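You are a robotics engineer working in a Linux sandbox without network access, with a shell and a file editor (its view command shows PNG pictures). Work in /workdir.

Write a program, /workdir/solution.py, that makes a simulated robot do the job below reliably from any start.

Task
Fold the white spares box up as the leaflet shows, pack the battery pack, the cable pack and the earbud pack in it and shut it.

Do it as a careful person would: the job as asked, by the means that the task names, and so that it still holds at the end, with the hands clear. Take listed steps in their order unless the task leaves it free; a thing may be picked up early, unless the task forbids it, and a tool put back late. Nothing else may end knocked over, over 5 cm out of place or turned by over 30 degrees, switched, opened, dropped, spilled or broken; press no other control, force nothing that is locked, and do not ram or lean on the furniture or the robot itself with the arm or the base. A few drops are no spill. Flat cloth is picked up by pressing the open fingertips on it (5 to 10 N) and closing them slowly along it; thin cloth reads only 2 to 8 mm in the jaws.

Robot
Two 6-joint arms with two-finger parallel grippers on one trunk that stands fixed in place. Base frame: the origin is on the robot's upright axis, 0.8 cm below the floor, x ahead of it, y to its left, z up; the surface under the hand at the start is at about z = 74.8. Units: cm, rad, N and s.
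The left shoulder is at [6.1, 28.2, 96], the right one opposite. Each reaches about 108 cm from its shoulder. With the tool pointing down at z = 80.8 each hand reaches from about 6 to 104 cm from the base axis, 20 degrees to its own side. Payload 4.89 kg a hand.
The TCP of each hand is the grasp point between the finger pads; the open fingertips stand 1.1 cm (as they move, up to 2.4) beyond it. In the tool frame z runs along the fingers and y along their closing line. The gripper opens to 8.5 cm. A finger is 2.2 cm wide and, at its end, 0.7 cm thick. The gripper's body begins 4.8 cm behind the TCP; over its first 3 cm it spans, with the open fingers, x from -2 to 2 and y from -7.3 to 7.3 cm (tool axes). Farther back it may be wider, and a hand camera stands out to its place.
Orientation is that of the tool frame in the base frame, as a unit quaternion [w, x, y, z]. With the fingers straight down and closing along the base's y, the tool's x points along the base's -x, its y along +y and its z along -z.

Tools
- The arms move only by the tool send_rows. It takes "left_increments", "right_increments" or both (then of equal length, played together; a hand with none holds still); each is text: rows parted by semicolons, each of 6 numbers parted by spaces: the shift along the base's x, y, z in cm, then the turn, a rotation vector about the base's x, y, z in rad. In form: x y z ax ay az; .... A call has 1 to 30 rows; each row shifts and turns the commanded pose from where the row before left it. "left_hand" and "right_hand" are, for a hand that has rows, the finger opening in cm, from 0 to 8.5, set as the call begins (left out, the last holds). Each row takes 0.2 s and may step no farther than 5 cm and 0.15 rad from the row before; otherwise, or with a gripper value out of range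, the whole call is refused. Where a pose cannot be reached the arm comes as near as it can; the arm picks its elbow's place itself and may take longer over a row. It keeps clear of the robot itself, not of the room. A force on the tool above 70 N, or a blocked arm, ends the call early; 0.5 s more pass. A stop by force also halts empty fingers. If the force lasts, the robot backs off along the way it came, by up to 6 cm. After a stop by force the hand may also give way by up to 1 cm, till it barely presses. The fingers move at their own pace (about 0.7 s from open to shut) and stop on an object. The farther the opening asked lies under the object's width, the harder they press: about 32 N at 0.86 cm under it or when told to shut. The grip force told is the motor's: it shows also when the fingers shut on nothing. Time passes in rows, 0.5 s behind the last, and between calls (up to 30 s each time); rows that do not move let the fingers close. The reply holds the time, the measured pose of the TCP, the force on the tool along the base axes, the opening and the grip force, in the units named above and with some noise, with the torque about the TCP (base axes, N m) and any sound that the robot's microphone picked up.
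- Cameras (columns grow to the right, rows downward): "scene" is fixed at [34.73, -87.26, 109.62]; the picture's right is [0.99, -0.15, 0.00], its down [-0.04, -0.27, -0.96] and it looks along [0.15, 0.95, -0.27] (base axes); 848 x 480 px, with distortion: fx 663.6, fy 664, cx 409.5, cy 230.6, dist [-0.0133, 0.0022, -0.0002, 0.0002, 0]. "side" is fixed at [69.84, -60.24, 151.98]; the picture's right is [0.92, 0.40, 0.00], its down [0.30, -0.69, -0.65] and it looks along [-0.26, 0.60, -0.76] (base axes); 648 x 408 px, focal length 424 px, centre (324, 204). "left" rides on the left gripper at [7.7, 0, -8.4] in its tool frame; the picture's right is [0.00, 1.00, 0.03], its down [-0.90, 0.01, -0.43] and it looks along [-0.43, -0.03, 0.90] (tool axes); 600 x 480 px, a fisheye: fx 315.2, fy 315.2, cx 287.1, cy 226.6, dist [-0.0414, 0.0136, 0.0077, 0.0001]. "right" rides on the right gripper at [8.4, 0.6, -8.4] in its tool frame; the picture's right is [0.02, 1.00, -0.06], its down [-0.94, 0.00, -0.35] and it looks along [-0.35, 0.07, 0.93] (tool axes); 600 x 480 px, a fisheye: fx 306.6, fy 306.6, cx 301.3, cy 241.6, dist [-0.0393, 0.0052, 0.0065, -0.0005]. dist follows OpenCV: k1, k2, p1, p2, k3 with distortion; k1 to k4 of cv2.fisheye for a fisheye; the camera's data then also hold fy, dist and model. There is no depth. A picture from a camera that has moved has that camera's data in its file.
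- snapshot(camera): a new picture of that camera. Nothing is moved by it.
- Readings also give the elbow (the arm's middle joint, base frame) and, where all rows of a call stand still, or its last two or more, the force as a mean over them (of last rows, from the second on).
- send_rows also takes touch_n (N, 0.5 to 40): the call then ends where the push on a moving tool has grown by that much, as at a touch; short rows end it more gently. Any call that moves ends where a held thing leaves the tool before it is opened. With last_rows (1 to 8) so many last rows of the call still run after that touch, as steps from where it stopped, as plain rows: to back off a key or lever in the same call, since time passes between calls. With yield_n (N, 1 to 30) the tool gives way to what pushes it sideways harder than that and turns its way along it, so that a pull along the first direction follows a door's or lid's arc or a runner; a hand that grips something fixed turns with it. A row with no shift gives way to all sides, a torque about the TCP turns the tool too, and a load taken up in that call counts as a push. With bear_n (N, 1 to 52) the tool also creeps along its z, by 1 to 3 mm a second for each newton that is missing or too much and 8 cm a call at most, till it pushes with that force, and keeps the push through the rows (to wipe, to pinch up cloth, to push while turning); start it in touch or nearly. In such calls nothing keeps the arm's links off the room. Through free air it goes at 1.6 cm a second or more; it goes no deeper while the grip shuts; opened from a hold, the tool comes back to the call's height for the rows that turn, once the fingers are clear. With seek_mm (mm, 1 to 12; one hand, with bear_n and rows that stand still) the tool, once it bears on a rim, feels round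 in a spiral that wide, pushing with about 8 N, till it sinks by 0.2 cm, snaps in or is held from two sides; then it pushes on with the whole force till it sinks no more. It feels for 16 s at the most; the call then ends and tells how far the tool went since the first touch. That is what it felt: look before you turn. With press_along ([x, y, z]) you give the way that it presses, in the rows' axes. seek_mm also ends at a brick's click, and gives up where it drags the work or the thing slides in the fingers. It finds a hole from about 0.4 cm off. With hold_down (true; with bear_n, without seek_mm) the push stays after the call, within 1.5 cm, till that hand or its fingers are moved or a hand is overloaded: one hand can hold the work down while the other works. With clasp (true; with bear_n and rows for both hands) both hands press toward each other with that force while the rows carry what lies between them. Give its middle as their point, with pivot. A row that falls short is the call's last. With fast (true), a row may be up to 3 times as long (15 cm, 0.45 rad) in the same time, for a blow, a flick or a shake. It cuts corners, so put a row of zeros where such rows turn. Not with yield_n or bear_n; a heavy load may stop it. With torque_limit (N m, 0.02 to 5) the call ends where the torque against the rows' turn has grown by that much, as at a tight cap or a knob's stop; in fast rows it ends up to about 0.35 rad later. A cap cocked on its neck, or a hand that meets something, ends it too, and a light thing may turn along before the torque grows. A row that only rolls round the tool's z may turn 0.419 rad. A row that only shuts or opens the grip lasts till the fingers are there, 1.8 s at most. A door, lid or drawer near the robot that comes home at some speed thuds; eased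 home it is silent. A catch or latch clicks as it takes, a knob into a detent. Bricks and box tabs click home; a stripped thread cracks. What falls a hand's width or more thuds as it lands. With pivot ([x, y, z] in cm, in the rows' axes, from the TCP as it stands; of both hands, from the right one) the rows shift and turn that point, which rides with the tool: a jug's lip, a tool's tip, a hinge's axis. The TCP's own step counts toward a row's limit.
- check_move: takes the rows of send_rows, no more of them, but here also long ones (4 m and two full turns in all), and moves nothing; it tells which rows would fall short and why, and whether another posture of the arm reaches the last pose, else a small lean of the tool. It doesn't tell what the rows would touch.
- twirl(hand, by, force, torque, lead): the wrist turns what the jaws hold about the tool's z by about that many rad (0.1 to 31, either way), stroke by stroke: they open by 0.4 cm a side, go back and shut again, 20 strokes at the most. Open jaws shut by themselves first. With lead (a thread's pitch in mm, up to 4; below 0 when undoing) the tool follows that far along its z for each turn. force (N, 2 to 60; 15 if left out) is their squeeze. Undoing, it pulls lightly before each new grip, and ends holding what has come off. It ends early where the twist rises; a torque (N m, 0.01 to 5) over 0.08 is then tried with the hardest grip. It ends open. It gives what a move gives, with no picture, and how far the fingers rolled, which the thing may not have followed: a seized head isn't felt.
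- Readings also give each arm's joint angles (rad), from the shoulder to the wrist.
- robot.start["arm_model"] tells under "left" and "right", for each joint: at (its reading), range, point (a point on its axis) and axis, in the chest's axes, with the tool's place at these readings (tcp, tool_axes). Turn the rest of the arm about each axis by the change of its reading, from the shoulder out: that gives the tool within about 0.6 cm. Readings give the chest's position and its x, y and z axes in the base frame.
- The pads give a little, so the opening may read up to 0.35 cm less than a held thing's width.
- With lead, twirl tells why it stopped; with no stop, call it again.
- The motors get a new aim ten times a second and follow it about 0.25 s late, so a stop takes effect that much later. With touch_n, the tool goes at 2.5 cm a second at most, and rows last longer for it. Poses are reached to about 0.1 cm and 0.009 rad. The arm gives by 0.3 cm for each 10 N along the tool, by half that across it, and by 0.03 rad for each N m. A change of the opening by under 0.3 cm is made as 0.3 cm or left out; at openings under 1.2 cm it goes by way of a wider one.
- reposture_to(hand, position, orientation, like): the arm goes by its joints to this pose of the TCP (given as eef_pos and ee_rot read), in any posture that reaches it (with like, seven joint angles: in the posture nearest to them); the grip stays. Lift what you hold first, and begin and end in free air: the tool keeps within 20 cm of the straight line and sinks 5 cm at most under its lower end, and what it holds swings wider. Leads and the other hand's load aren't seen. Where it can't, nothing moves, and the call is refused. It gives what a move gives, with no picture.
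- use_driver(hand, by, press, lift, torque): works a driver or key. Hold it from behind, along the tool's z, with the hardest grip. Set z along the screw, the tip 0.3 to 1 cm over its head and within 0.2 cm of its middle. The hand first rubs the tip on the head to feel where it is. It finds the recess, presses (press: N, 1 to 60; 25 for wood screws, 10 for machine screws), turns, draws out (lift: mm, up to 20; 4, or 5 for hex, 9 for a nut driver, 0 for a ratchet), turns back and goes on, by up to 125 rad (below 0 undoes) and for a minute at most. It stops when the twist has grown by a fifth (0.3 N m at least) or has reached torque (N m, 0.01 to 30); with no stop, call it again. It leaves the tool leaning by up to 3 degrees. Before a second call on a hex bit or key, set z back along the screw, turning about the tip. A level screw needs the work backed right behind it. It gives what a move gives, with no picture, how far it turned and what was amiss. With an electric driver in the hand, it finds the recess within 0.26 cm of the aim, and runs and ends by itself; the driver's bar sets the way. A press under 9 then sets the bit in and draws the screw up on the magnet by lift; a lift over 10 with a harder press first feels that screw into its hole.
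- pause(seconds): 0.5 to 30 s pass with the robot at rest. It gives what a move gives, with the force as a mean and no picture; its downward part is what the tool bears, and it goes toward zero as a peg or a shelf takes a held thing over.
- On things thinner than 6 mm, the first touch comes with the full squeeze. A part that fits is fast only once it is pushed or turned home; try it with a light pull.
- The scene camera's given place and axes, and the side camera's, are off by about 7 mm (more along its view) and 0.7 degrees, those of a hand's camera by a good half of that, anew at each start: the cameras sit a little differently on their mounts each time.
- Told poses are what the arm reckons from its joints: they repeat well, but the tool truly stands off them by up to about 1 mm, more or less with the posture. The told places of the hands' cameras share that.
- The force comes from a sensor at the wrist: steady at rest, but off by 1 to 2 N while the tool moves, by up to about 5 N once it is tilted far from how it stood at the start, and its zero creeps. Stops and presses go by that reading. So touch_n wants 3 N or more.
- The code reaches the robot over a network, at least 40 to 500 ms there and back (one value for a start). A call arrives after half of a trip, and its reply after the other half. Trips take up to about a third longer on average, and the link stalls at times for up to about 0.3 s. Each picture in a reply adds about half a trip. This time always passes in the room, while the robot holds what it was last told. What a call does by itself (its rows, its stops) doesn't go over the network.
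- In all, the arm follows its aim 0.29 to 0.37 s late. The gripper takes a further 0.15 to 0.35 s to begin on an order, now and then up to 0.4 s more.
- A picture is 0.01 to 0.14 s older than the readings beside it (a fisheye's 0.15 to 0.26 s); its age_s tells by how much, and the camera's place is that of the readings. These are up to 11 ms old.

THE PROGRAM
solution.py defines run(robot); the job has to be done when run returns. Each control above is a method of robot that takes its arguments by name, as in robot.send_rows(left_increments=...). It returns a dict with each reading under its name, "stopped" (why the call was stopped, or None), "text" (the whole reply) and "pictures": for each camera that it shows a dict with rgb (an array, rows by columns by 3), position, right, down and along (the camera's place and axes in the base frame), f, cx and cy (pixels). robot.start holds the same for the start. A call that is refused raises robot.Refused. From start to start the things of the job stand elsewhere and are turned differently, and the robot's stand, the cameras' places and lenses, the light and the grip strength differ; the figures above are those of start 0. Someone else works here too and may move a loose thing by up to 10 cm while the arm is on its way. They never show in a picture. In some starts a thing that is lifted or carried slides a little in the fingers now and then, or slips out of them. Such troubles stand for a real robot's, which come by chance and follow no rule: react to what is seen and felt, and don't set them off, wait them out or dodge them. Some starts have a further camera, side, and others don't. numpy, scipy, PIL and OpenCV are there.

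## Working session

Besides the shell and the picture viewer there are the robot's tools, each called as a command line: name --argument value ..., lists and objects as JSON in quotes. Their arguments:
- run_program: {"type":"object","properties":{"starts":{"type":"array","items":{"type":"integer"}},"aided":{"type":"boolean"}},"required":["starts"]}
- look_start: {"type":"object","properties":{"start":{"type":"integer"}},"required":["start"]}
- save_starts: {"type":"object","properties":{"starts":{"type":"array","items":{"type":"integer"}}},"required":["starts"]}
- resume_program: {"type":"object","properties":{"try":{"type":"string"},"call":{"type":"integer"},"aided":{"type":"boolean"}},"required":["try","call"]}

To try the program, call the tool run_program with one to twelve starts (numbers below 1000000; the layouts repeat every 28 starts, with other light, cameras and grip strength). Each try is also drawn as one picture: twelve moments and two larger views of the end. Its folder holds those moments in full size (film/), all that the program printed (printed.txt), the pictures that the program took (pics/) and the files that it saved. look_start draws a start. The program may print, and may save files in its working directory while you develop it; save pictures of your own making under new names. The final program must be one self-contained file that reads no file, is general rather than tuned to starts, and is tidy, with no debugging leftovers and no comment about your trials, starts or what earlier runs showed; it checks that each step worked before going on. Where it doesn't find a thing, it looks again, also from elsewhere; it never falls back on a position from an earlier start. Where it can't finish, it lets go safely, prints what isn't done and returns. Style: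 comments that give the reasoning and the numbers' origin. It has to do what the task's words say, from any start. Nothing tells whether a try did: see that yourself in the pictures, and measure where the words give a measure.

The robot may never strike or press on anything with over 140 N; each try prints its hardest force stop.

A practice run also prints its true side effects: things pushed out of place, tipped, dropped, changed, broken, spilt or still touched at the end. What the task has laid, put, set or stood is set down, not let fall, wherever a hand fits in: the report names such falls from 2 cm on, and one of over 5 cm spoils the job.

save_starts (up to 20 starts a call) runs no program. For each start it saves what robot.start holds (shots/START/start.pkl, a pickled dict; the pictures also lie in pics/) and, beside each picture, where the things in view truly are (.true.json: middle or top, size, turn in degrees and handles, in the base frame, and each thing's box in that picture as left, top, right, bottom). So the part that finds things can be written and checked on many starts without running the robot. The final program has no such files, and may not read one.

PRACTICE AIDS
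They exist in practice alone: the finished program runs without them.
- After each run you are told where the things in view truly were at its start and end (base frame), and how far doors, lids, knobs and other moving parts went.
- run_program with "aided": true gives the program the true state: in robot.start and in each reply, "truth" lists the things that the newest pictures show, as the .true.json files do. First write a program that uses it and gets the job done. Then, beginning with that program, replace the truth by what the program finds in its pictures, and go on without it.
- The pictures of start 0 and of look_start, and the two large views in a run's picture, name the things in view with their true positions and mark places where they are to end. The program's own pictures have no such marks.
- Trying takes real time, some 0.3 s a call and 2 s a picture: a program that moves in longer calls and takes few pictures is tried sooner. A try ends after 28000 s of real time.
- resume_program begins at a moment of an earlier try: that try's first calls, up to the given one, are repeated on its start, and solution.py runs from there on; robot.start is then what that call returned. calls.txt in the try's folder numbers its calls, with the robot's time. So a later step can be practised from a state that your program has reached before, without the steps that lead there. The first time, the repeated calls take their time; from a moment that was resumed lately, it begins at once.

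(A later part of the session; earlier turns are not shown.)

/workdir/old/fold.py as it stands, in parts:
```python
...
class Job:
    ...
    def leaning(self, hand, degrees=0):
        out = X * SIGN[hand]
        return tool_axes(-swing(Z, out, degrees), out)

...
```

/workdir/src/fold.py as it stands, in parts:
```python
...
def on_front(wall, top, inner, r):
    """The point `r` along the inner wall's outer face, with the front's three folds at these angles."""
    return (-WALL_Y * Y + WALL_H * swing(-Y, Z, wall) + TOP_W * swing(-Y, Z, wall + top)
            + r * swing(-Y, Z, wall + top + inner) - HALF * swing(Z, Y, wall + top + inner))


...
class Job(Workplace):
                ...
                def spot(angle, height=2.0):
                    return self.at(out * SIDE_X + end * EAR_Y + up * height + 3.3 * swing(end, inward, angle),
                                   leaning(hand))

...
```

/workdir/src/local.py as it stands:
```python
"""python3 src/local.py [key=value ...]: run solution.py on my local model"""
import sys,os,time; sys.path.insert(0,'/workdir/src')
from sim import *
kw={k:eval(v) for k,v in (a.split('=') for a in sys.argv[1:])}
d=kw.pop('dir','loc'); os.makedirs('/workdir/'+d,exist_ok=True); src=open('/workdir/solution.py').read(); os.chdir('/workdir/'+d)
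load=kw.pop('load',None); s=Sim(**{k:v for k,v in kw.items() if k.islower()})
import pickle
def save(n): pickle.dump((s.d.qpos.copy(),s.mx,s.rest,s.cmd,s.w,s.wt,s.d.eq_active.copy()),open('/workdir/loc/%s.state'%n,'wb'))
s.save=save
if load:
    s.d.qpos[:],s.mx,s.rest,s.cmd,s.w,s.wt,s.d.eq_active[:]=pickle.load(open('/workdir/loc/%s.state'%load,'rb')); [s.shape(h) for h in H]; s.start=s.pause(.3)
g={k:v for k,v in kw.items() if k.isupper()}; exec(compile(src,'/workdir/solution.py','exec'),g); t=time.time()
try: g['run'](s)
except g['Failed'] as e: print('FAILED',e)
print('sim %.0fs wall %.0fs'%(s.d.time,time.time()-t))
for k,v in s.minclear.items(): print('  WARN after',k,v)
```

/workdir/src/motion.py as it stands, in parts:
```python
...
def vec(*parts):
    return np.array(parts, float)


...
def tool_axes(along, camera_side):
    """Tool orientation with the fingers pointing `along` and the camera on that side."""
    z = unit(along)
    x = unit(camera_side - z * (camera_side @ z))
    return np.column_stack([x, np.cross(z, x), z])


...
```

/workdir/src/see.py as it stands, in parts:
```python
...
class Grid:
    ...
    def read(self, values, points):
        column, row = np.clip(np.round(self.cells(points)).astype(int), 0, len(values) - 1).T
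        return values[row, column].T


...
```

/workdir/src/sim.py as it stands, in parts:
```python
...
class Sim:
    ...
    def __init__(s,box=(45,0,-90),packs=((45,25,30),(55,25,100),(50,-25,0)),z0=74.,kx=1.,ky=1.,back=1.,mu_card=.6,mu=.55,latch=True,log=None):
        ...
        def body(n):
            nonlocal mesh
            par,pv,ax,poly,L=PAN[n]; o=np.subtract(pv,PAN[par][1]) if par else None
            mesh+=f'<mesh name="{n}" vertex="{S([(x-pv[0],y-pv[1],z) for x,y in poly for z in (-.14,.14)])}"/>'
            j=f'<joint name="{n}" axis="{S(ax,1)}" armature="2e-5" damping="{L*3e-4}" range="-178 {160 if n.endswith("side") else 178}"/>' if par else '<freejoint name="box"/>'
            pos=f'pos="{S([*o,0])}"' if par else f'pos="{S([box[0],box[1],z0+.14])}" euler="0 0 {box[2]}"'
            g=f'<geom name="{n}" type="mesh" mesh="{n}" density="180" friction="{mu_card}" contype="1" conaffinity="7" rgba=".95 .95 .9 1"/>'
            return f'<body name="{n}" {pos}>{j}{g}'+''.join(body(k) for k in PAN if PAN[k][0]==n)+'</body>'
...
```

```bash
            self.press_on(OTHER[hand], -2 * out, leaning(OTHER[hand], 28), 25)
            for name, end, degrees in ((" front ear", -Y, 135), (" back ear", Y, 148)):
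                def spot(angle, height=2.0):
                    return self.at(out * SIDE_X + end * EAR_Y + up * height + 3.3 * swing(end, inward, angle),
                                   leaning(hand))

                # Overfolding the side has bent its ears outward by up to 50 degrees.
                self.travel({hand: spot(-95)}, height=6, grip=0)
                self.arms.move(hand, *[spot(a) for a in np.linspace(-80, degrees, 15)], step=0.9)
                self.note('ear', hand)
                self.arms.move(hand, *[spot(a) for a in (110, 85, 60)], spot(55, 6), step=1.5)
                self.note('rest', hand)
                self.box[hand + name] = 85
            self.locate("left side", "right side")

    def square_sides(self):
        """Folding the ears drags the sides outward; both hands push them upright again."""
        def both(x):
            return {hand: self.at(vec(x * SIGN[hand], 0, 3), leaning(hand), NAIL) for hand in HANDS}

        self.travel(both(13), grip=0)
        self.arms.follow([both(9.3)], step=0.5)
        self.note('nudge', 'right')
        self.arms.follow([both(13)], step=1)
        self.note('rest')

    def jaws(self, point, lean, opening):
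        """The right hand's jaws across the front wall, the inner finger's tip at that point."""
        return self.at(2.5 * X + point - swing(Y, Z, lean) * opening / 2, tool_axes(-swing(Z, -Y, lean), X),
                       Z * tip_length(opening))

    def hold_floor(self):
        self.press_on("left", vec(-5.5, 2, 0), tool_axes(-(Z + 0.36 * Y - 0.25 * X), -Y), 38)

    def raise_front(self):
        """Leaflet, picture 4. The strip is lifted by its end, which bends it at the wall's top edge."""
        arms, x = self.arms, 2.5 * X
        self.hold_floor()
        self.peel("right", x - LID_Y * Y, -Y, 4.38, 55)
        arms.move("right", self.at(x + vec(0, -8.3, 3.6), *upright_fingers(-Y)), step=0.3)
        self.note('curl', 'right')
        # Now a fingertip fits under the bend, and takes the wall up from there.
        axes = tool_axes(-swing(Z, -Y, 22), -Y)
        for points, step in (([vec(0, -10.6, 2.5), vec(0, -10.4, 1.1)], 0.8),
                             ([on_front(a, 52, 0, 0.5) for a in (10, 15, 20, 30, 40, 50, 60, 70, 80, 92)], 0.3),
                             ([on_front(65, 52, 0, 0.5), vec(0, -11.5, 4.5)], 1)):
            arms.move("right", *[self.at(x + point, axes, NAIL) for point in points], step=step)
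            self.note('raise', 'right')
        self.box.update({"front wall": 42, "wall top": 43})
        self.locate("front wall", "wall top")

    def roll_inner_wall(self):
        """Leaflet, picture 5. The open jaws take the strip over the ears and shut it like a book."""
        arms, hand = self.arms, "right"
        self.hold_floor()
        self.travel({hand: self.jaws(vec(0, -11.5, 7), 55, 5)}, grip=5)
        for seg in (((45, 45), (65, 52)), ((80, 57),), ((90, 60),)):
            arms.move(hand, *[self.jaws(on_front(wall, top, 2, 2.7), 55, 5) for wall, top in seg], step=0.6)
            self.note('up', hand)
        outer = vec(0, -WALL_Y - HALF, 1.4)
        for top, inner in ((75, 5), (88, 12), (90, 25), (90, 40), (90, 55), (88, 72)):
            span = on_front(90, top, inner, 2.8) - outer
            opening, lean = np.linalg.norm(span), max(0, heading(span[1:]))
            arms.move(hand, self.jaws(outer + span, lean, opening), step=0.2, grip=opening - 0.2)
            self.note('pinch', hand)
        # The tabs drag on the floor, so the last bit takes a grip right at the wall's foot.
        for opening, grip in ((2.0, 2.0), (1.4, 1.2), (1.0, 0)):
            arms.move(hand, self.jaws(vec(0, outer[1] + opening, 0.55), 0, opening), step=0.2, grip=grip)
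            self.note('latch', hand)
        # The tabs are now past their slots. With a push on the wall's top they drop in as the jaws open.
        arms.heard = ""
        self.press_on("left", vec(-5.5, -5.1, 4.3), leaning("left", 20), 25)
        self.note('press', 'left')
        arms.set_grip(hand, 6)
        self.note('open', hand)
        self.box.update({"front wall": 89, "wall top": 80, "inner wall": 99, "left side": 89, "right side": 89})
        self.locate("front wall")
        if "click" not in arms.heard:
            raise Failed("the inner wall's tabs did not click home")

    # ---- back wall and lid

    def tip(self, angles, nearer=0):
        """Both hands take the tray by its sides and turn it about its back crease through these angles.

        The lid lies on the table meanwhile. The grips are staggered, as one alone would let the
        card turn between its pads. On the way the box slides `nearer` toward its front.
        """
        arms, crease = self.arms, WALL_Y * Y

        def grips(angle, slid=0, back_off=0):
            # The hands begin leaning forward, so that they clear the lid and the leaflet at the end.
            axes = turn(X, 40 - angle) @ tool_axes(-Z, -Y)
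            return {hand: self.at(crease - slid * Y + turn(X, -angle) @ (vec(SIGN[hand] * SIDE_X, y, 1.6) - crease),
                                  axes, TIP + back_off * Z) for hand, y in (("left", 3.6), ("right", -0.8))}

        self.travel(grips(self.box.get("floor", 0), back_off=4), height=14, grip=3)
        arms.follow([grips(self.box.get("floor", 0))], step=1)
        arms.follow([arms.aim], grip=0)
        self.note('grip', 'right')
        slid = 0
        for goal in angles:
            poses = []
            for angle in np.linspace(self.box.get("floor", 0), goal, 9)[1:]:
                slid = min(nearer, slid + nearer / 8)
                poses.append(grips(angle, slid))
            arms.follow(poses, step=0.5)
            self.box["floor"] = goal
            self.note('tip', 'right')
        arms.follow([arms.aim], grip=3)
        self.note('open', 'right')
        arms.follow([grips(angles[-1], slid, back_off=6)], step=1.5)
        self.box["x"], self.box["y"], _ = in_base(self.box, -slid * Y)

    def fold_back_wall(self):
        """Leaflet, picture 6. The box is left resting on its lid, where the wings can be folded."""
        behind = vec(*[(x, 30, 0) for x in range(-15, 16, 5)])
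        nearer = next((d for d in range(8) if self.table.room_at(in_base(self.box, behind - d * Y)).min() > 0), 8)
        self.tip([45, 75, 91, 45], nearer)
        self.locate("floor")

    def fold_lid_leaves(self):
        """Leaflet, picture 7. The flap is folded less: only its spring keeps the lid shut."""
        for hand in HANDS:
            self.fold_checked(hand + " wing", 78, hand, 15.5 * Y, vec(SIGN[hand] * WING_X, 15.6, 0), LEAF_H, 186)
        self.fold_checked("flap", 35, "right", 16.5 * Y, FLAP_Y * Y, LEAF_H, 105)
        rest = self.box["floor"]
        self.tip([0])
        self.box["back wall"] = rest
        self.locate("back wall", "lid")

    def pack_in(self, name, x):
        arms = self.arms
        hand = self.pick_up(name)
        self.note('picked', hand)
        axes, height = tool_axes(-Z, -Y), self.where(hand)[2]
        beside = vec(22 * np.sign(self.where(hand)[0]), 0, height)
        self.travel({hand: self.at(beside, axes)}, height=0)
        arms.move(hand, self.at(vec(x(arms.opening(hand) + 0.1), 0.15, height), axes), step=2)
        self.snap(hand)
        self.note('over', hand)
        self.set_down(hand)
        self.note('placed', hand)
        self.locate("back wall", "lid")

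    def pack_all(self):
        for name, slot in zip(PACK_HUES, (-1, 0, 1)):
            self.pack_in(name, lambda width: slot * (8.5 - width / 2))

    def shut(self):
        """Leaflet, picture 8. One finger of the open hand lowers the lid, the other tucks the flap in."""
        arms, hand = self.arms, "right"

        def fork(point, lean, opening=6):
            return self.at(point, turn(X, lean) @ leaning(hand), vec(0, -opening / 2, tip_length(opening)))

        def tuck(lid, flap, give=0):
            top, front = on_lid(90, lid, 7.9), on_flap(lid, flap, 2)
            opening = np.linalg.norm(top - front)
            arms.move(hand, fork(top + give * Y, heading((top - front)[1:]), opening), step=0.25, grip=opening)
            self.note('tuck', hand)

        # The box would tip backward or slide, so the left hand leans on the front wall's top.
        self.press_on("left", vec(-5, -6.9, 3.6), tool_axes(-(Z - 0.55 * X - 0.22 * Y), -Y), 30)
        self.travel({hand: fork(on_lid(35, 0, LID_D) - 1.5 * Z, -15)}, height=19, grip=6)
        arms.move(hand, *[fork(on_lid(a, 0, LID_D) - 2 * Z, -15) for a in range(40, 91, 5)], step=1)
        self.note('up', hand)
        arms.move(hand, *[fork(on_lid(91, a, 8), -15 - a / 3) for a in (10, 20, 30, 39)], step=0.5)
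        self.note('lid', hand)
        tuck(39, 54)
        tuck(40, 68)
        # From here on the push goes backward: the left hand makes way, and backs the box from behind.
        arms.ease("left")
        axes = tool_axes(-(Z - 0.6 * X + 0.6 * Y), -X)
        face = TIP - 0.7 * np.sign(axes[1, 1]) * Y
        arms.move("left", self.at(vec(-17, -6, 8), leaning("left", 28)), self.at(vec(-17, 10, 6), axes, face),
                  self.at(vec(0, 8.5, 2.6), axes, face))
        arms.move("left", self.at(vec(0, 5.75, 2.6), axes, face), step=0.5)
        for stage in ((47, 70), (54, 76), (62, 90, 0.1), (70, 103, 0.25), (77, 99, 0.2)):
            tuck(*stage)
        arms.shift(hand, frame_of(self.box)[1] @ vec(0, -1, 0.3), step=0.2)
        self.note('let', hand)
        arms.move("left", self.at(vec(0, 9, 3), axes, face), self.at(vec(-17, 10, 6), axes, face))
        arms.shift(hand, 4 * Z, step=0.5)
        arms.move(hand, self.at(vec(0, -2, 9), leaning(hand)), grip=0)
        arms.move(hand, self.at(vec(0, -2, 3.9), leaning(hand)), step=0.3)
        self.note('press', hand)
        arms.shift(hand, 3 * Z, step=0.5)
        self.box.update({"back wall": 88, "lid": 92, "flap": 86})
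        self.locate("back wall", "lid")

    def steps(self):
        return [self.survey, self.raise_sides, self.fold_ears, self.square_sides, self.raise_front, self.roll_inner_wall,
                self.fold_back_wall, self.fold_lid_leaves, self.pack_all, self.shut]
EOF
cat > src/aid.py <<'EOF'


# ---- development aids (not part of the final program)
import pickle, traceback
np.set_printoptions(precision=1, suppress=True, linewidth=160)
TRUE=lambda n:{'flap':'lid flap'}.get(n,n.replace('wing','lid wing'))
ABBR=lambda k:''.join(w[0] for w in k.split())
F1=lambda v:','.join('%.1f'%(a+0.) for a in np.round(v,1))
class Tap:
    def __init__(s, r): s.r=r; s.start=r.start; s.Refused=r.Refused; s.T={}; s.n=0; s.eat(r.start); s.sound=''; s.t=0
    def eat(s, rep):
        for t in rep.get('truth', []): s.T[t['name'].replace('white spares box ', '')]=t
    def __getattr__(s, k):
        def f(**a):
            rep=getattr(s.r,k)(**a); s.n+=1; s.eat(rep); s.t=rep.get('time_s',s.t)
            if rep.get('stopped') and 'as was asked' not in rep['stopped']: s.sound+=' STOP '+rep['stopped'][:90]
            s.sound+=' '.join(l[:100] for l in rep['text'].split('\n') if 'sound' in l or 'heard' in l or 'short' in l); return rep
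        return f
class Dev(Job):
    def __init__(s, robot):
        s.tap=Tap(robot); super().__init__(s.tap); s.log=[]; s.seen={}; s.f=open('log.txt','w'); s.raw=robot; s.sim=type(robot).__name__=='Sim'; s.shots=[]
    def snap(s,*hands):
        if s.sim: return []
        V=super().snap(*hands)
        for i,v in enumerate(V): s.shots.append((s.tap.n-len(V)+1+i,v.hand,{k:a for k,a in v.picture.items() if k!='rgb'},v.tool,v.opening,v.mount,dict(s.box),dict(s.tap.T)))
        return V
    def locate(s,*folds):
        T=s.tap.T
        if s.sim:
            s.look_from(in_base(s.box,MIDDLE),30,27); s.true(); s.note('look'); return 1
        q=super().locate(*folds); t='look %.2f '%q+' '.join('%s~%.0f'%(ABBR(TRUE(n)),s.box[n]) for n in folds)
        if 'white spares box' in T:
            b=T['white spares box']; t+=' err %s/%.1f'%(F1((WALL_Y*(Y+swing(-Y,Z,s.box.get('floor',0)))-in_box(s.box,np.array(b['centre'])))),wrap(s.box['yaw']-b['yaw']))
        s.note(t); return q
    def true(s):
        T=s.tap.T; d=s.raw.d; R=d.body('floor').xmat.reshape(3,3); yaw=heading(R[:,0]); t=np.degrees(np.arcsin(-R[2,1]))
        c=d.body('back wall').xpos*100-turn(Z,yaw)@(WALL_Y*Y)
        s.box={n:T[TRUE(n)]['now'] for n in PANELS if n!='floor'}; s.box.update(x=c[0],y=c[1],z=s.raw.z0+.14,yaw=yaw,floor=t); s.box['back wall']-=t
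    def survey(s):
        if not s.sim:
            super().survey(); T=s.tap.T
            return s.note('survey '+' '.join('%s(%s)'%(n[0],F1((p['middle']-T[n]['centre'])[:2] if n in T else p['middle'][:2])) for n,p in s.packs.items()))
        s.true(); t=s.table=Table.__new__(Table); g=t.grid=Grid(frame_of(s.box)[0]-HALF*Z,64,.5); x,y=g.points[...,0],g.points[...,1]; a,b=globals().get('STRIP',(27,70))
        t.support=depth_in((x>a)&(x<b)&(abs(y)<50),.5); t.room=depth_in((x>15)&(x<b)&(abs(y)<50),.5)
        def fp(*a): return {n:dict(middle=np.array(s.tap.T[n]['centre'])+.8*Z,across=swing(X,Y,s.tap.T[n]['yaw']),width=4.8,length=7) for n in PACK_HUES}
        globals()['find_packs']=fp; s.packs=fp()
    def note(s, tag, hand=None):
        T=s.tap.T; now={ABBR(k):round(v['now']) for k,v in T.items() if 'now' in v}
        if 'white spares box' in T:
            b=T['white spares box']; now['box']='%s/%.0f/%.0f'%(F1(in_box(s.box,np.array(b['centre']))),b['yaw'],b['tilt'])
            for n in PACK_HUES:
                if n in T and abs(q:=in_box(s.box,np.array(T[n]['centre']))).max()<12: now[n[:3]]='%s/%.0f/%.0f'%(F1(q),(T[n]['yaw']-b['yaw']+90)%180-90,T[n]['tilt'])
        new={k:v for k,v in now.items() if (s.seen.get(k)!=v if isinstance(v,str) else abs(s.seen.get(k,0)-v)>=2)}; s.seen.update(new)
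        if tag[:4]=='look' and not s.sim: new.pop('box',0)
        ch=' '.join('%s=%s'%kv for kv in new.items()); line='%d %s '%(s.tap.n,tag)
        if hand:
            p,R=s.arms.pose(hand); w=s.arms.opening(hand); I=lambda v:','.join('%d'%a for a in np.round(v))
            line+='%s(%s) F(%s) '%(hand[0],F1(in_box(s.box,p+R[:,2]*tip_length(w))),I(s.felt(hand)))+('w%.2f '%w if w>.05 else '')
            if np.linalg.norm(s.felt(OTHER[hand]))>3: line+='O(%s) '%I(s.felt(OTHER[hand]))
        if s.sim: ch+=s.raw.hard(); s.raw.tag='%d %s'%(s.tap.n,tag)
        s.f.write(line+ch+' '+s.tap.sound+'\n'); s.f.flush(); s.tap.sound=''
        s.log.append(('%d %s'%(s.tap.n,tag),{h:(*s.arms.pose(h),s.arms.opening(h)) for h in HANDS},dict(T)))
def run(robot):
    j=Dev(robot); first=0; G=globals()
    if 'STATE' in G:
        first,j.tap.n,j.box,j.mounts,j.packs,tb,gr,j.arms.aim,j.arms.bearing=pickle.loads(G['STATE']); j.table=Table.__new__(Table); j.table.__dict__=tb; j.table.grid=Grid(gr,64,.5)
        if j.sim: b=j.box; j.survey(); j.box=b
    try:
        for i,step in list(enumerate(j.steps()))[first:G.get('LAST')]:
            step(); j.f.write('== %d %s done, call %d, %.0f s\n'%(i,step.__name__,j.tap.n,j.tap.t))
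            tb={k:(v.astype(np.float16) if isinstance(v,np.ndarray) else v) for k,v in j.table.__dict__.items() if k!='grid'}
            pickle.dump((i+1,j.tap.n,j.box,j.mounts,j.packs,tb,j.table.grid.points.mean((0,1)),j.arms.aim,j.arms.bearing),open('state%d.pkl'%i,'wb'))
            if j.sim: robot.save(str(i))
    except Exception as e:
        j.note('FAILED %s'%e); print('FAILED',e if isinstance(e,Failed) else traceback.format_exc()[-500:])
    pickle.dump(j.log,open('log.pkl','wb')); pickle.dump(j.shots,open('shots.pkl','wb'))
EOF
cat > mk <<'EOF'
#!/bin/sh
# mk [statefile] [LAST]: dev build (logs truth beside what it sees); with a state file it resumes after that step
cd /workdir; cat src/motion.py src/model.py src/see.py src/table.py src/place.py src/fold.py src/aid.py > solution.py
[ -n "$1" ] && python3 -c "
import sys,zlib,base64;print('import zlib,base64; STATE=zlib.decompress(base64.b64decode(%r))'%base64.b64encode(zlib.compress(open('$1','rb').read())))" >> solution.py
[ -n "$2" ] && echo "LAST=$2" >> solution.py; true
EOF
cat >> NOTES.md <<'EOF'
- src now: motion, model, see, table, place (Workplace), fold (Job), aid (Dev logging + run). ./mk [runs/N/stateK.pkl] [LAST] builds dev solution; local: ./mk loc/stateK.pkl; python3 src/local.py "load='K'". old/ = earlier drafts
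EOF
./mk && timeout 550 python3 src/local.py "box=(48,3,10)" | awk '!s[$5$6$7]++'; grep -v -E 'hold|edge' loc/log.txt | sed 's/O([^)]*) //' | cut -c1-130 | awk '/== 5/{p=1} p||/==|FAIL|slid|goal|aside|JAM/' | head -70
```

```text
FAILED the card is not under the holding hand
sim 259s wall 70s
  WARN after ('72 look', 'force') (np.float64(-57.37), 'left')
  WARN after ('79 rest', 'force') (np.float64(-57.63), 'left')
  WARN after ('86 look', 'force') (np.float64(-58.6), 'right')
  WARN after ('93 rest', 'force') (np.float64(-55.58), 'right')
  WARN after ('140 latch', 'hands') (-0.4, ('left link12', 'right arm5'))
  WARN after ('140 latch', 'touch left link12') (0, 'right base')
  WARN after ('140 latch', 'touch right base') (0, 'left link12')
== 0 survey done, call 0, 0 s
0 goal [44, 0, -85] box=0.0,0.0,0.0/10/0 
11 aside battery pack  
22 aside cable pack  
36 over r(-8.2,-2.5,1.1) F(-4,0,7) ls=162 lfe=-46 lbe=-47 JAM {'floor|left back ear', 'floor|left front ear'} 
37 over r(-8.2,-2.5,0.9) F(-4,0,9) ls=165 lfe=-53 lbe=-53 JAM {'floor|left back ear', 'floor|left front ear'} 
38 over r(-8.1,-2.5,0.7) F(-3,0,12) ls=169 lfe=-59 lbe=-59 JAM {'floor|left back ear', 'floor|left front ear'} 
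39 over r(-8.1,-2.5,0.5) F(-2,0,14) ls=173 lfe=-65 lbe=-65 JAM {'floor|left back ear', 'floor|left front ear'} 
40 over r(-8.0,-2.5,0.3) F(-1,0,16) ls=176 lfe=-72 lbe=-72 JAM {'floor|left back ear', 'floor|left front ear'} 
49 slid l(-10.3,0.0,1.4) F(0,0,0) w0.27 box=-0.1,0.0,0.0/-85/0 
64 over r(8.3,-0.2,1.1) F(4,0,7) rs=162 rfe=-47 rbe=-47 JAM {'floor|right front ear', 'floor|right back ear'} 
65 over r(8.2,-0.2,0.9) F(4,0,9) rs=165 rfe=-53 rbe=-53 JAM {'floor|right front ear', 'floor|right back ear'} 
66 over r(8.1,-0.2,0.7) F(3,0,12) rs=169 rfe=-59 rbe=-59 JAM {'floor|right front ear', 'floor|right back ear'} 
67 over r(8.1,-0.2,0.5) F(3,0,13) rs=173 rfe=-65 rbe=-66 JAM {'floor|right front ear', 'floor|right back ear'} 
68 over r(8.1,-0.2,0.3) F(2,0,16) rs=176 rfe=-72 rbe=-72 JAM {'floor|right front ear', 'floor|right back ear'} 
== 1 raise_sides done, call 72, 127 s
96 ear r(7.6,3.0,2.4) F(-17,14,32) rs=140 rbe=0 box=-1.8,-2.8,0.0/-88/0 JAM {'back wall|right back ear', 'floor|right back ear'} 
== 2 fold_ears done, call 100, 179 s
== 3 square_sides done, call 103, 184 s
== 4 raise_front done, call 123, 229 s
```

```bash
cd /workdir && python3 - <<'EOF'
s=open('/workdir/src/fold.py').read()
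s=s.replace('spot(-95)','spot(-135)').replace('np.linspace(-80, degrees, 15)','np.linspace(-110, degrees, 16)')
s=s.replace('''vec(-5.5, -5.1, 4.3), leaning("left", 20), 25)''','''vec(-6, -5.1, 4.3), tool_axes(-(Z - 0.5 * X), -Y), 25)''')
open('/workdir/src/fold.py','w').write(s)
s=open('/workdir/src/sim.py').read()
s=s.replace('''range="-178 {160 if n.endswith("side") else 178}"/>''','''range="-178 {158 if n.endswith("side") else 178}" solreflimit=".003 1" solimplimit=".98 .999 .001"/>''')
open('/workdir/src/sim.py','w').write(s)
EOF
cat > ll <<'EOF'
#!/bin/sh
# ll logfile from-step [to-step] [hide]
sed 's/O([^)]*) //' $1 | awk -v a="$2" -v b="${3:-99}" 'BEGIN{k=(a==0)?0:-1} NR==FNR{next} {print}' /dev/null - >/dev/null
sed 's/O([^)]*) //' $1 | tac | awk -v a="$2" -v b="${3:-99}" 'BEGIN{k=50} /^==/{k=$2} (k>=a&&k<=b)||/FAIL/' | tac | grep -v -E "${4:-hold|edge}" | cut -c1-150
EOF
chmod +x ll; sed -i '3d' ll
./mk && timeout 550 python3 src/local.py "box=(48,3,10)" | awk '!s[$5$6$7]++'; ./ll loc/log.txt 5
```

```text
FAILED the card is not under the holding hand
sim 264s wall 67s
  WARN after ('140 latch', 'hands') (0.89, ('left link12', 'right plug'))
129 up r(2.5,-7.4,4.6) F(0,-6,2) w5.01 fw=6 wt=96 iw=12 
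130 up r(2.5,-5.5,4.2) F(0,-6,4) w5.00 fw=2 wt=136 iw=14 
131 up r(2.5,-4.3,3.7) F(0,-3,4) w5.00 wt=152 
132 pinch r(2.5,-4.0,3.2) F(1,-1,5) w4.64 fw=0 
133 pinch r(2.5,-4.0,2.6) F(1,-1,5) w4.01 wt=150 
134 pinch r(2.5,-4.1,2.2) F(1,-1,5) w3.51  
135 pinch r(2.5,-4.2,1.9) F(0,1,4) w2.96 wt=148 
136 pinch r(2.5,-4.5,1.7) F(0,1,4) w2.35  
137 pinch r(2.5,-4.8,1.5) F(0,1,4) w1.71  
138 latch r(2.5,-4.7,0.7) F(0,1,6) w2.00 wt=156 iw=18 
139 latch r(2.5,-5.0,0.7) F(0,2,6) w1.19  
140 latch r(2.5,-5.2,0.7) F(0,2,5)  
```

```bash
cd /workdir && ./ll loc/log.txt 2 4 xxx | tail -22; grep -n "raise\|10.4" runs/021_start3/solution.py | grep -v "raise Failed\|Failed(" | cut -c1-220
```

```text
78 rest l(-7.7,-7.2,6.1) F(0,0,0) ls=88 lfe=-15 box=0.2,1.2,0.0/-92/0 
81 ear l(-8.5,2.5,2.1) F(-2,0,2) ls=141 lfe=-17 lbe=-17 
82 rest l(-7.7,7.2,6.1) F(0,0,0) ls=88 lfe=-15 lbe=-15 
85 look box=0.0,0.0,0.0/-92/0 
92 ear r(7.8,-3.0,2.3) F(-2,-1,6) rs=147 rfe=-24 rbe=-24 box=-0.1,0.3,0.0/-92/0 JAM {'floor|right back ear', 'floor|right front ear'} 
93 rest r(7.7,-7.2,6.1) F(0,0,0) rs=88 rfe=-15 rbe=-15 
96 ear r(8.5,2.5,2.1) F(1,1,3) rs=142 rfe=-17 rbe=-17 box=-0.3,-0.1,0.0/-93/0 
97 rest r(7.7,7.2,6.1) F(0,0,0) rs=88 rfe=-15 rbe=-15 
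100 look box=0.0,0.0,0.0/-93/0 
== 2 fold_ears done, call 100, 186 s
102 nudge r(10.4,0.0,3.0) F(1,0,0) rs=108 ls=108 
103 rest rs=88 ls=88 
== 3 square_sides done, call 103, 191 s
114 edge r(2.3,-15.1,-0.1) F(0,0,0)  
116 peeled r(2.6,-13.0,3.6) F(2,-12,5) fw=7 wt=28 iw=24 box=0.0,0.2,0.0/-92/0 
117 curl r(2.5,-9.5,3.6) F(-1,-5,2) wt=88 iw=15 
118 raise r(2.5,-11.4,0.7) F(0,-1,0) fw=2 wt=53 iw=8 
119 raise r(2.5,-5.7,4.3) F(0,0,0) iw=6 
120 raise r(2.5,-12.5,4.1) F(0,0,0)  
123 look box=0.0,0.0,0.0/-92/0 
== 4 raise_front done, call 123, 236 s
145 FAILED the card is not under the holding hand box=0.0,-0.1,0.0/-92/0 
364:    arms.move(hand,j.at(x+vec(0,-10.4,2.5),R,NAIL),j.at(x+vec(0,-10.4,1.1),R,NAIL),step=.8)
366:        arms.move(hand,*[j.at(x+chain(a,52,0,.5),R,NAIL) for a in seg],step=.3); j.note('raise',hand)
```

```bash
cd /workdir && python3 - <<'EOF'
s=open('/workdir/src/fold.py').read()
s=s.replace('[vec(0, -10.6, 2.5), vec(0, -10.4, 1.1)]','[vec(0, -11.4, 2.5), vec(0, -11, 0.9)]').replace('on_front(a, 52, 0, 0.5) for a in (10,','on_front(a, 52, 0, 0.4) for a in (2, 10,')
open('/workdir/src/fold.py','w').write(s)
EOF
./mk loc/state1.pkl 3; sed -i 's/^\( *\)self.arms.move(hand, \*\[spot(a) for a in np.linspace(-110, degrees, 16)\], step=0.9)/\1for a in np.linspace(-110, degrees, 16): self.arms.move(hand, spot(a), step=0.9); self.note("e%d"%a,hand)/' solution.py; python3 src/local.py "load='1'" | awk '!s[$5$6$7]++'; head -19 loc/log.txt | cut -c1-140
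```

```text
sim 84s wall 22s
76 e-110 l(-13.3,-4.2,1.9) F(0,0,0) O(0,0,24) rs=88 rfe=-15 rbe=-15 ls=88 lfe=-15 lbe=-15 box=0.0,0.0,0.0/-85/0 
77 e-93 l(-13.5,-5.1,1.9) F(0,0,0) O(0,0,24)  
78 e-77 l(-13.4,-6.0,1.9) F(0,0,0) O(0,0,24)  
79 e-61 l(-13.1,-6.9,1.9) F(0,0,0) O(0,0,24)  
80 e-44 l(-12.5,-7.7,1.9) F(0,0,0) O(0,0,24)  
81 e-28 l(-11.8,-8.2,1.9) F(0,0,0) O(0,0,24) ls=93 lfe=-8 
82 e-12 l(-10.9,-8.5,2.0) F(-1,0,0) O(0,0,24) ls=103 lfe=0 
83 e4 l(-10.1,-8.6,2.0) F(-5,0,1) O(0,0,25) ls=118 lfe=4 JAM {'inner wall|left front ear'} 
84 e20 l(-9.2,-8.4,2.1) F(-4,0,2) O(0,0,24) ls=137 lfe=0 JAM {'floor|left front ear', 'front wall|left front ear'} 
85 e37 l(-8.7,-8.1,2.3) F(-15,-5,7) O(1,1,24) ls=140 JAM {'floor|left front ear', 'front wall|left front ear'} 
86 e53 l(-7.7,-7.4,2.5) F(-5,-5,13) O(4,2,24) box=0.1,0.1,0.0/-85/0 JAM {'floor|left front ear', 'front wall|left front ear'} 
87 e69 l(-7.2,-6.6,2.5) F(-3,-5,13) O(4,2,24) lfe=-2 JAM {'floor|left front ear', 'front wall|left front ear'} 
88 e86 l(-7.0,-5.9,2.5) F(-2,-12,12) O(4,2,24) ls=142 lfe=-6 lbe=-18 JAM {'floor|left front ear', 'front wall|left front ear'} 
89 e102 l(-7.1,-5.2,2.4) F(-4,-20,11) O(4,12,24) box=0.2,0.5,0.0/-87/0 JAM {'floor|left front ear', 'front wall|left front ear'} 
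90 e118 l(-7.3,-4.4,2.5) F(2,-20,13) O(1,13,24) lfe=-8 box=0.2,1.0,0.0/-90/0 JAM {'floor|left front ear', 'front wall|left front ear'} 
91 e135 l(-7.7,-3.6,2.5) F(8,-20,16) O(-2,13,24) ls=140 lfe=-6 lbe=-16 box=0.2,1.3,0.0/-93/0 JAM {'floor|left front ear'} 
91 ear l(-7.7,-3.6,2.5) F(8,-20,16) O(-2,13,24)  JAM {'floor|left front ear'} 
92 rest l(-7.7,-7.2,6.1) F(0,0,0) O(-2,9,24) ls=88 lfe=-15 box=0.2,1.2,0.0/-93/0 
94 e-110 l(-13.3,4.2,1.9) F(0,0,0) O(-2,7,24)  
```

```bash
cd /workdir && ls -la . src runs | head -120
```

```text
.:
total 160
drwxr-xr-x 10 agent agent  4096 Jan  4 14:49 .
drwxr-xr-x 22 root  root   4096 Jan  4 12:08 ..
-rwxr-xr-x  1 agent agent   562 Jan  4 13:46 crop
-rw-r--r--  1 agent agent  1125 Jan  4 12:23 geo.py
-rwxr-xr-x  1 agent agent   115 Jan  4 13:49 lg
-rwxr-xr-x  1 agent agent   209 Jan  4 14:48 ll
drwxr-xr-x  2 agent agent  4096 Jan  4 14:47 loc
-rwxr-xr-x  1 agent agent   489 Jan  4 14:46 mk
drwxr-xr-x  2 agent agent  4096 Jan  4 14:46 old
drwxr-xr-x  2 agent agent  4096 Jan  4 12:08 pics
drwxr-xr-x 31 agent agent  4096 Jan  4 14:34 runs
drwxr-xr-x 30 agent agent  4096 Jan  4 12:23 shots
-rw-r--r--  1 agent agent 89710 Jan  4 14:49 solution.py
drwxr-xr-x  2 agent agent  4096 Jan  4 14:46 src
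drwxr-xr-x  3 agent agent  4096 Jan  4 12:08 start0
-rw-r--r--  1 agent agent   777 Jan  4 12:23 summ.py
drwxr-xr-x  2 agent agent  4096 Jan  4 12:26 v

runs:
total 124
drwxr-xr-x 31 agent agent 4096 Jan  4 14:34 .
drwxr-xr-x 10 agent agent 4096 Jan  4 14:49 ..
drwxr-xr-x  4 agent agent 4096 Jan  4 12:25 003_start2
drwxr-xr-x  4 agent agent 4096 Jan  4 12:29 004_start8
drwxr-xr-x  4 agent agent 4096 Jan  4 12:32 005_start8
drwxr-xr-x  4 agent agent 4096 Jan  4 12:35 006_start8
drwxr-xr-x  4 agent agent 4096 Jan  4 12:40 007_start8
drwxr-xr-x  4 agent agent 4096 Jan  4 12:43 008_start11
drwxr-xr-x  4 agent agent 4096 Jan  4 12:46 009_start14
drwxr-xr-x  4 agent agent 4096 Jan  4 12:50 010_start14
drwxr-xr-x  4 agent agent 4096 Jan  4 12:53 011_start14
drwxr-xr-x  4 agent agent 4096 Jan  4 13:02 012_start3
drwxr-xr-x  4 agent agent 4096 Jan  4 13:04 013_start3
drwxr-xr-x  3 agent agent 4096 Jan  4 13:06 014_start3
drwxr-xr-x  3 agent agent 4096 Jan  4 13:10 015_start3
drwxr-xr-x  4 agent agent 4096 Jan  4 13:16 016_start3
drwxr-xr-x  4 agent agent 4096 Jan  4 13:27 017_start3
drwxr-xr-x  4 agent agent 4096 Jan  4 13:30 018_start3
drwxr-xr-x  4 agent agent 4096 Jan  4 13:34 019_start3
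drwxr-xr-x  4 agent agent 4096 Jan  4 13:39 020_start3
drwxr-xr-x  4 agent agent 4096 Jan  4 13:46 021_start3
drwxr-xr-x  4 agent agent 4096 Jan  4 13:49 022_start3
drwxr-xr-x  4 agent agent 4096 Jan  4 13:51 023_start3
drwxr-xr-x  4 agent agent 4096 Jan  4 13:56 024_start3
drwxr-xr-x  4 agent agent 4096 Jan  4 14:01 025_start3
drwxr-xr-x  4 agent agent 4096 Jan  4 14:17 026_start3
drwxr-xr-x  4 agent agent 4096 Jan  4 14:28 027_start3
drwxr-xr-x  4 agent agent 4096 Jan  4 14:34 028_start28
drwxr-xr-x  4 agent agent 4096 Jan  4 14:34 028_start29
drwxr-xr-x  4 agent agent 4096 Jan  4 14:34 028_start30
drwxr-xr-x  4 agent agent 4096 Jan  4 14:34 028_start31

src:
total 132
drwxr-xr-x  2 agent agent  4096 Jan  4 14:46 .
drwxr-xr-x 10 agent agent  4096 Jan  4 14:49 ..
-rw-r--r--  1 agent agent  5369 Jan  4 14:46 aid.py
-rw-r--r--  1 agent agent  1130 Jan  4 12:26 cam.py
-rw-r--r--  1 agent agent 21545 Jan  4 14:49 fold.py
-rw-r--r--  1 agent agent  1028 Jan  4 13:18 local.py
-rw-r--r--  1 agent agent  3496 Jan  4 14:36 model.py
-rw-r--r--  1 agent agent  6941 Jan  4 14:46 motion.py
-rw-r--r--  1 agent agent 10850 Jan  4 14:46 place.py
-rw-r--r--  1 agent agent   630 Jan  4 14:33 s1.py
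-rw-r--r--  1 agent agent  7406 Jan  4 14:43 see.py
-rw-r--r--  1 agent agent  1113 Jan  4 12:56 show.py
-rw-r--r--  1 agent agent 16734 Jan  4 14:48 sim.py
-rw-r--r--  1 agent agent  1137 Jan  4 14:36 t1.py
-rw-r--r--  1 agent agent  1386 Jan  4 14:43 t2.py
-rw-r--r--  1 agent agent  1003 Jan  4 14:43 t3.py
-rw-r--r--  1 agent agent  6808 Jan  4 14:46 table.py
-rw-r--r--  1 agent agent  3517 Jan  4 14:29 x2_proven_lid.py
```

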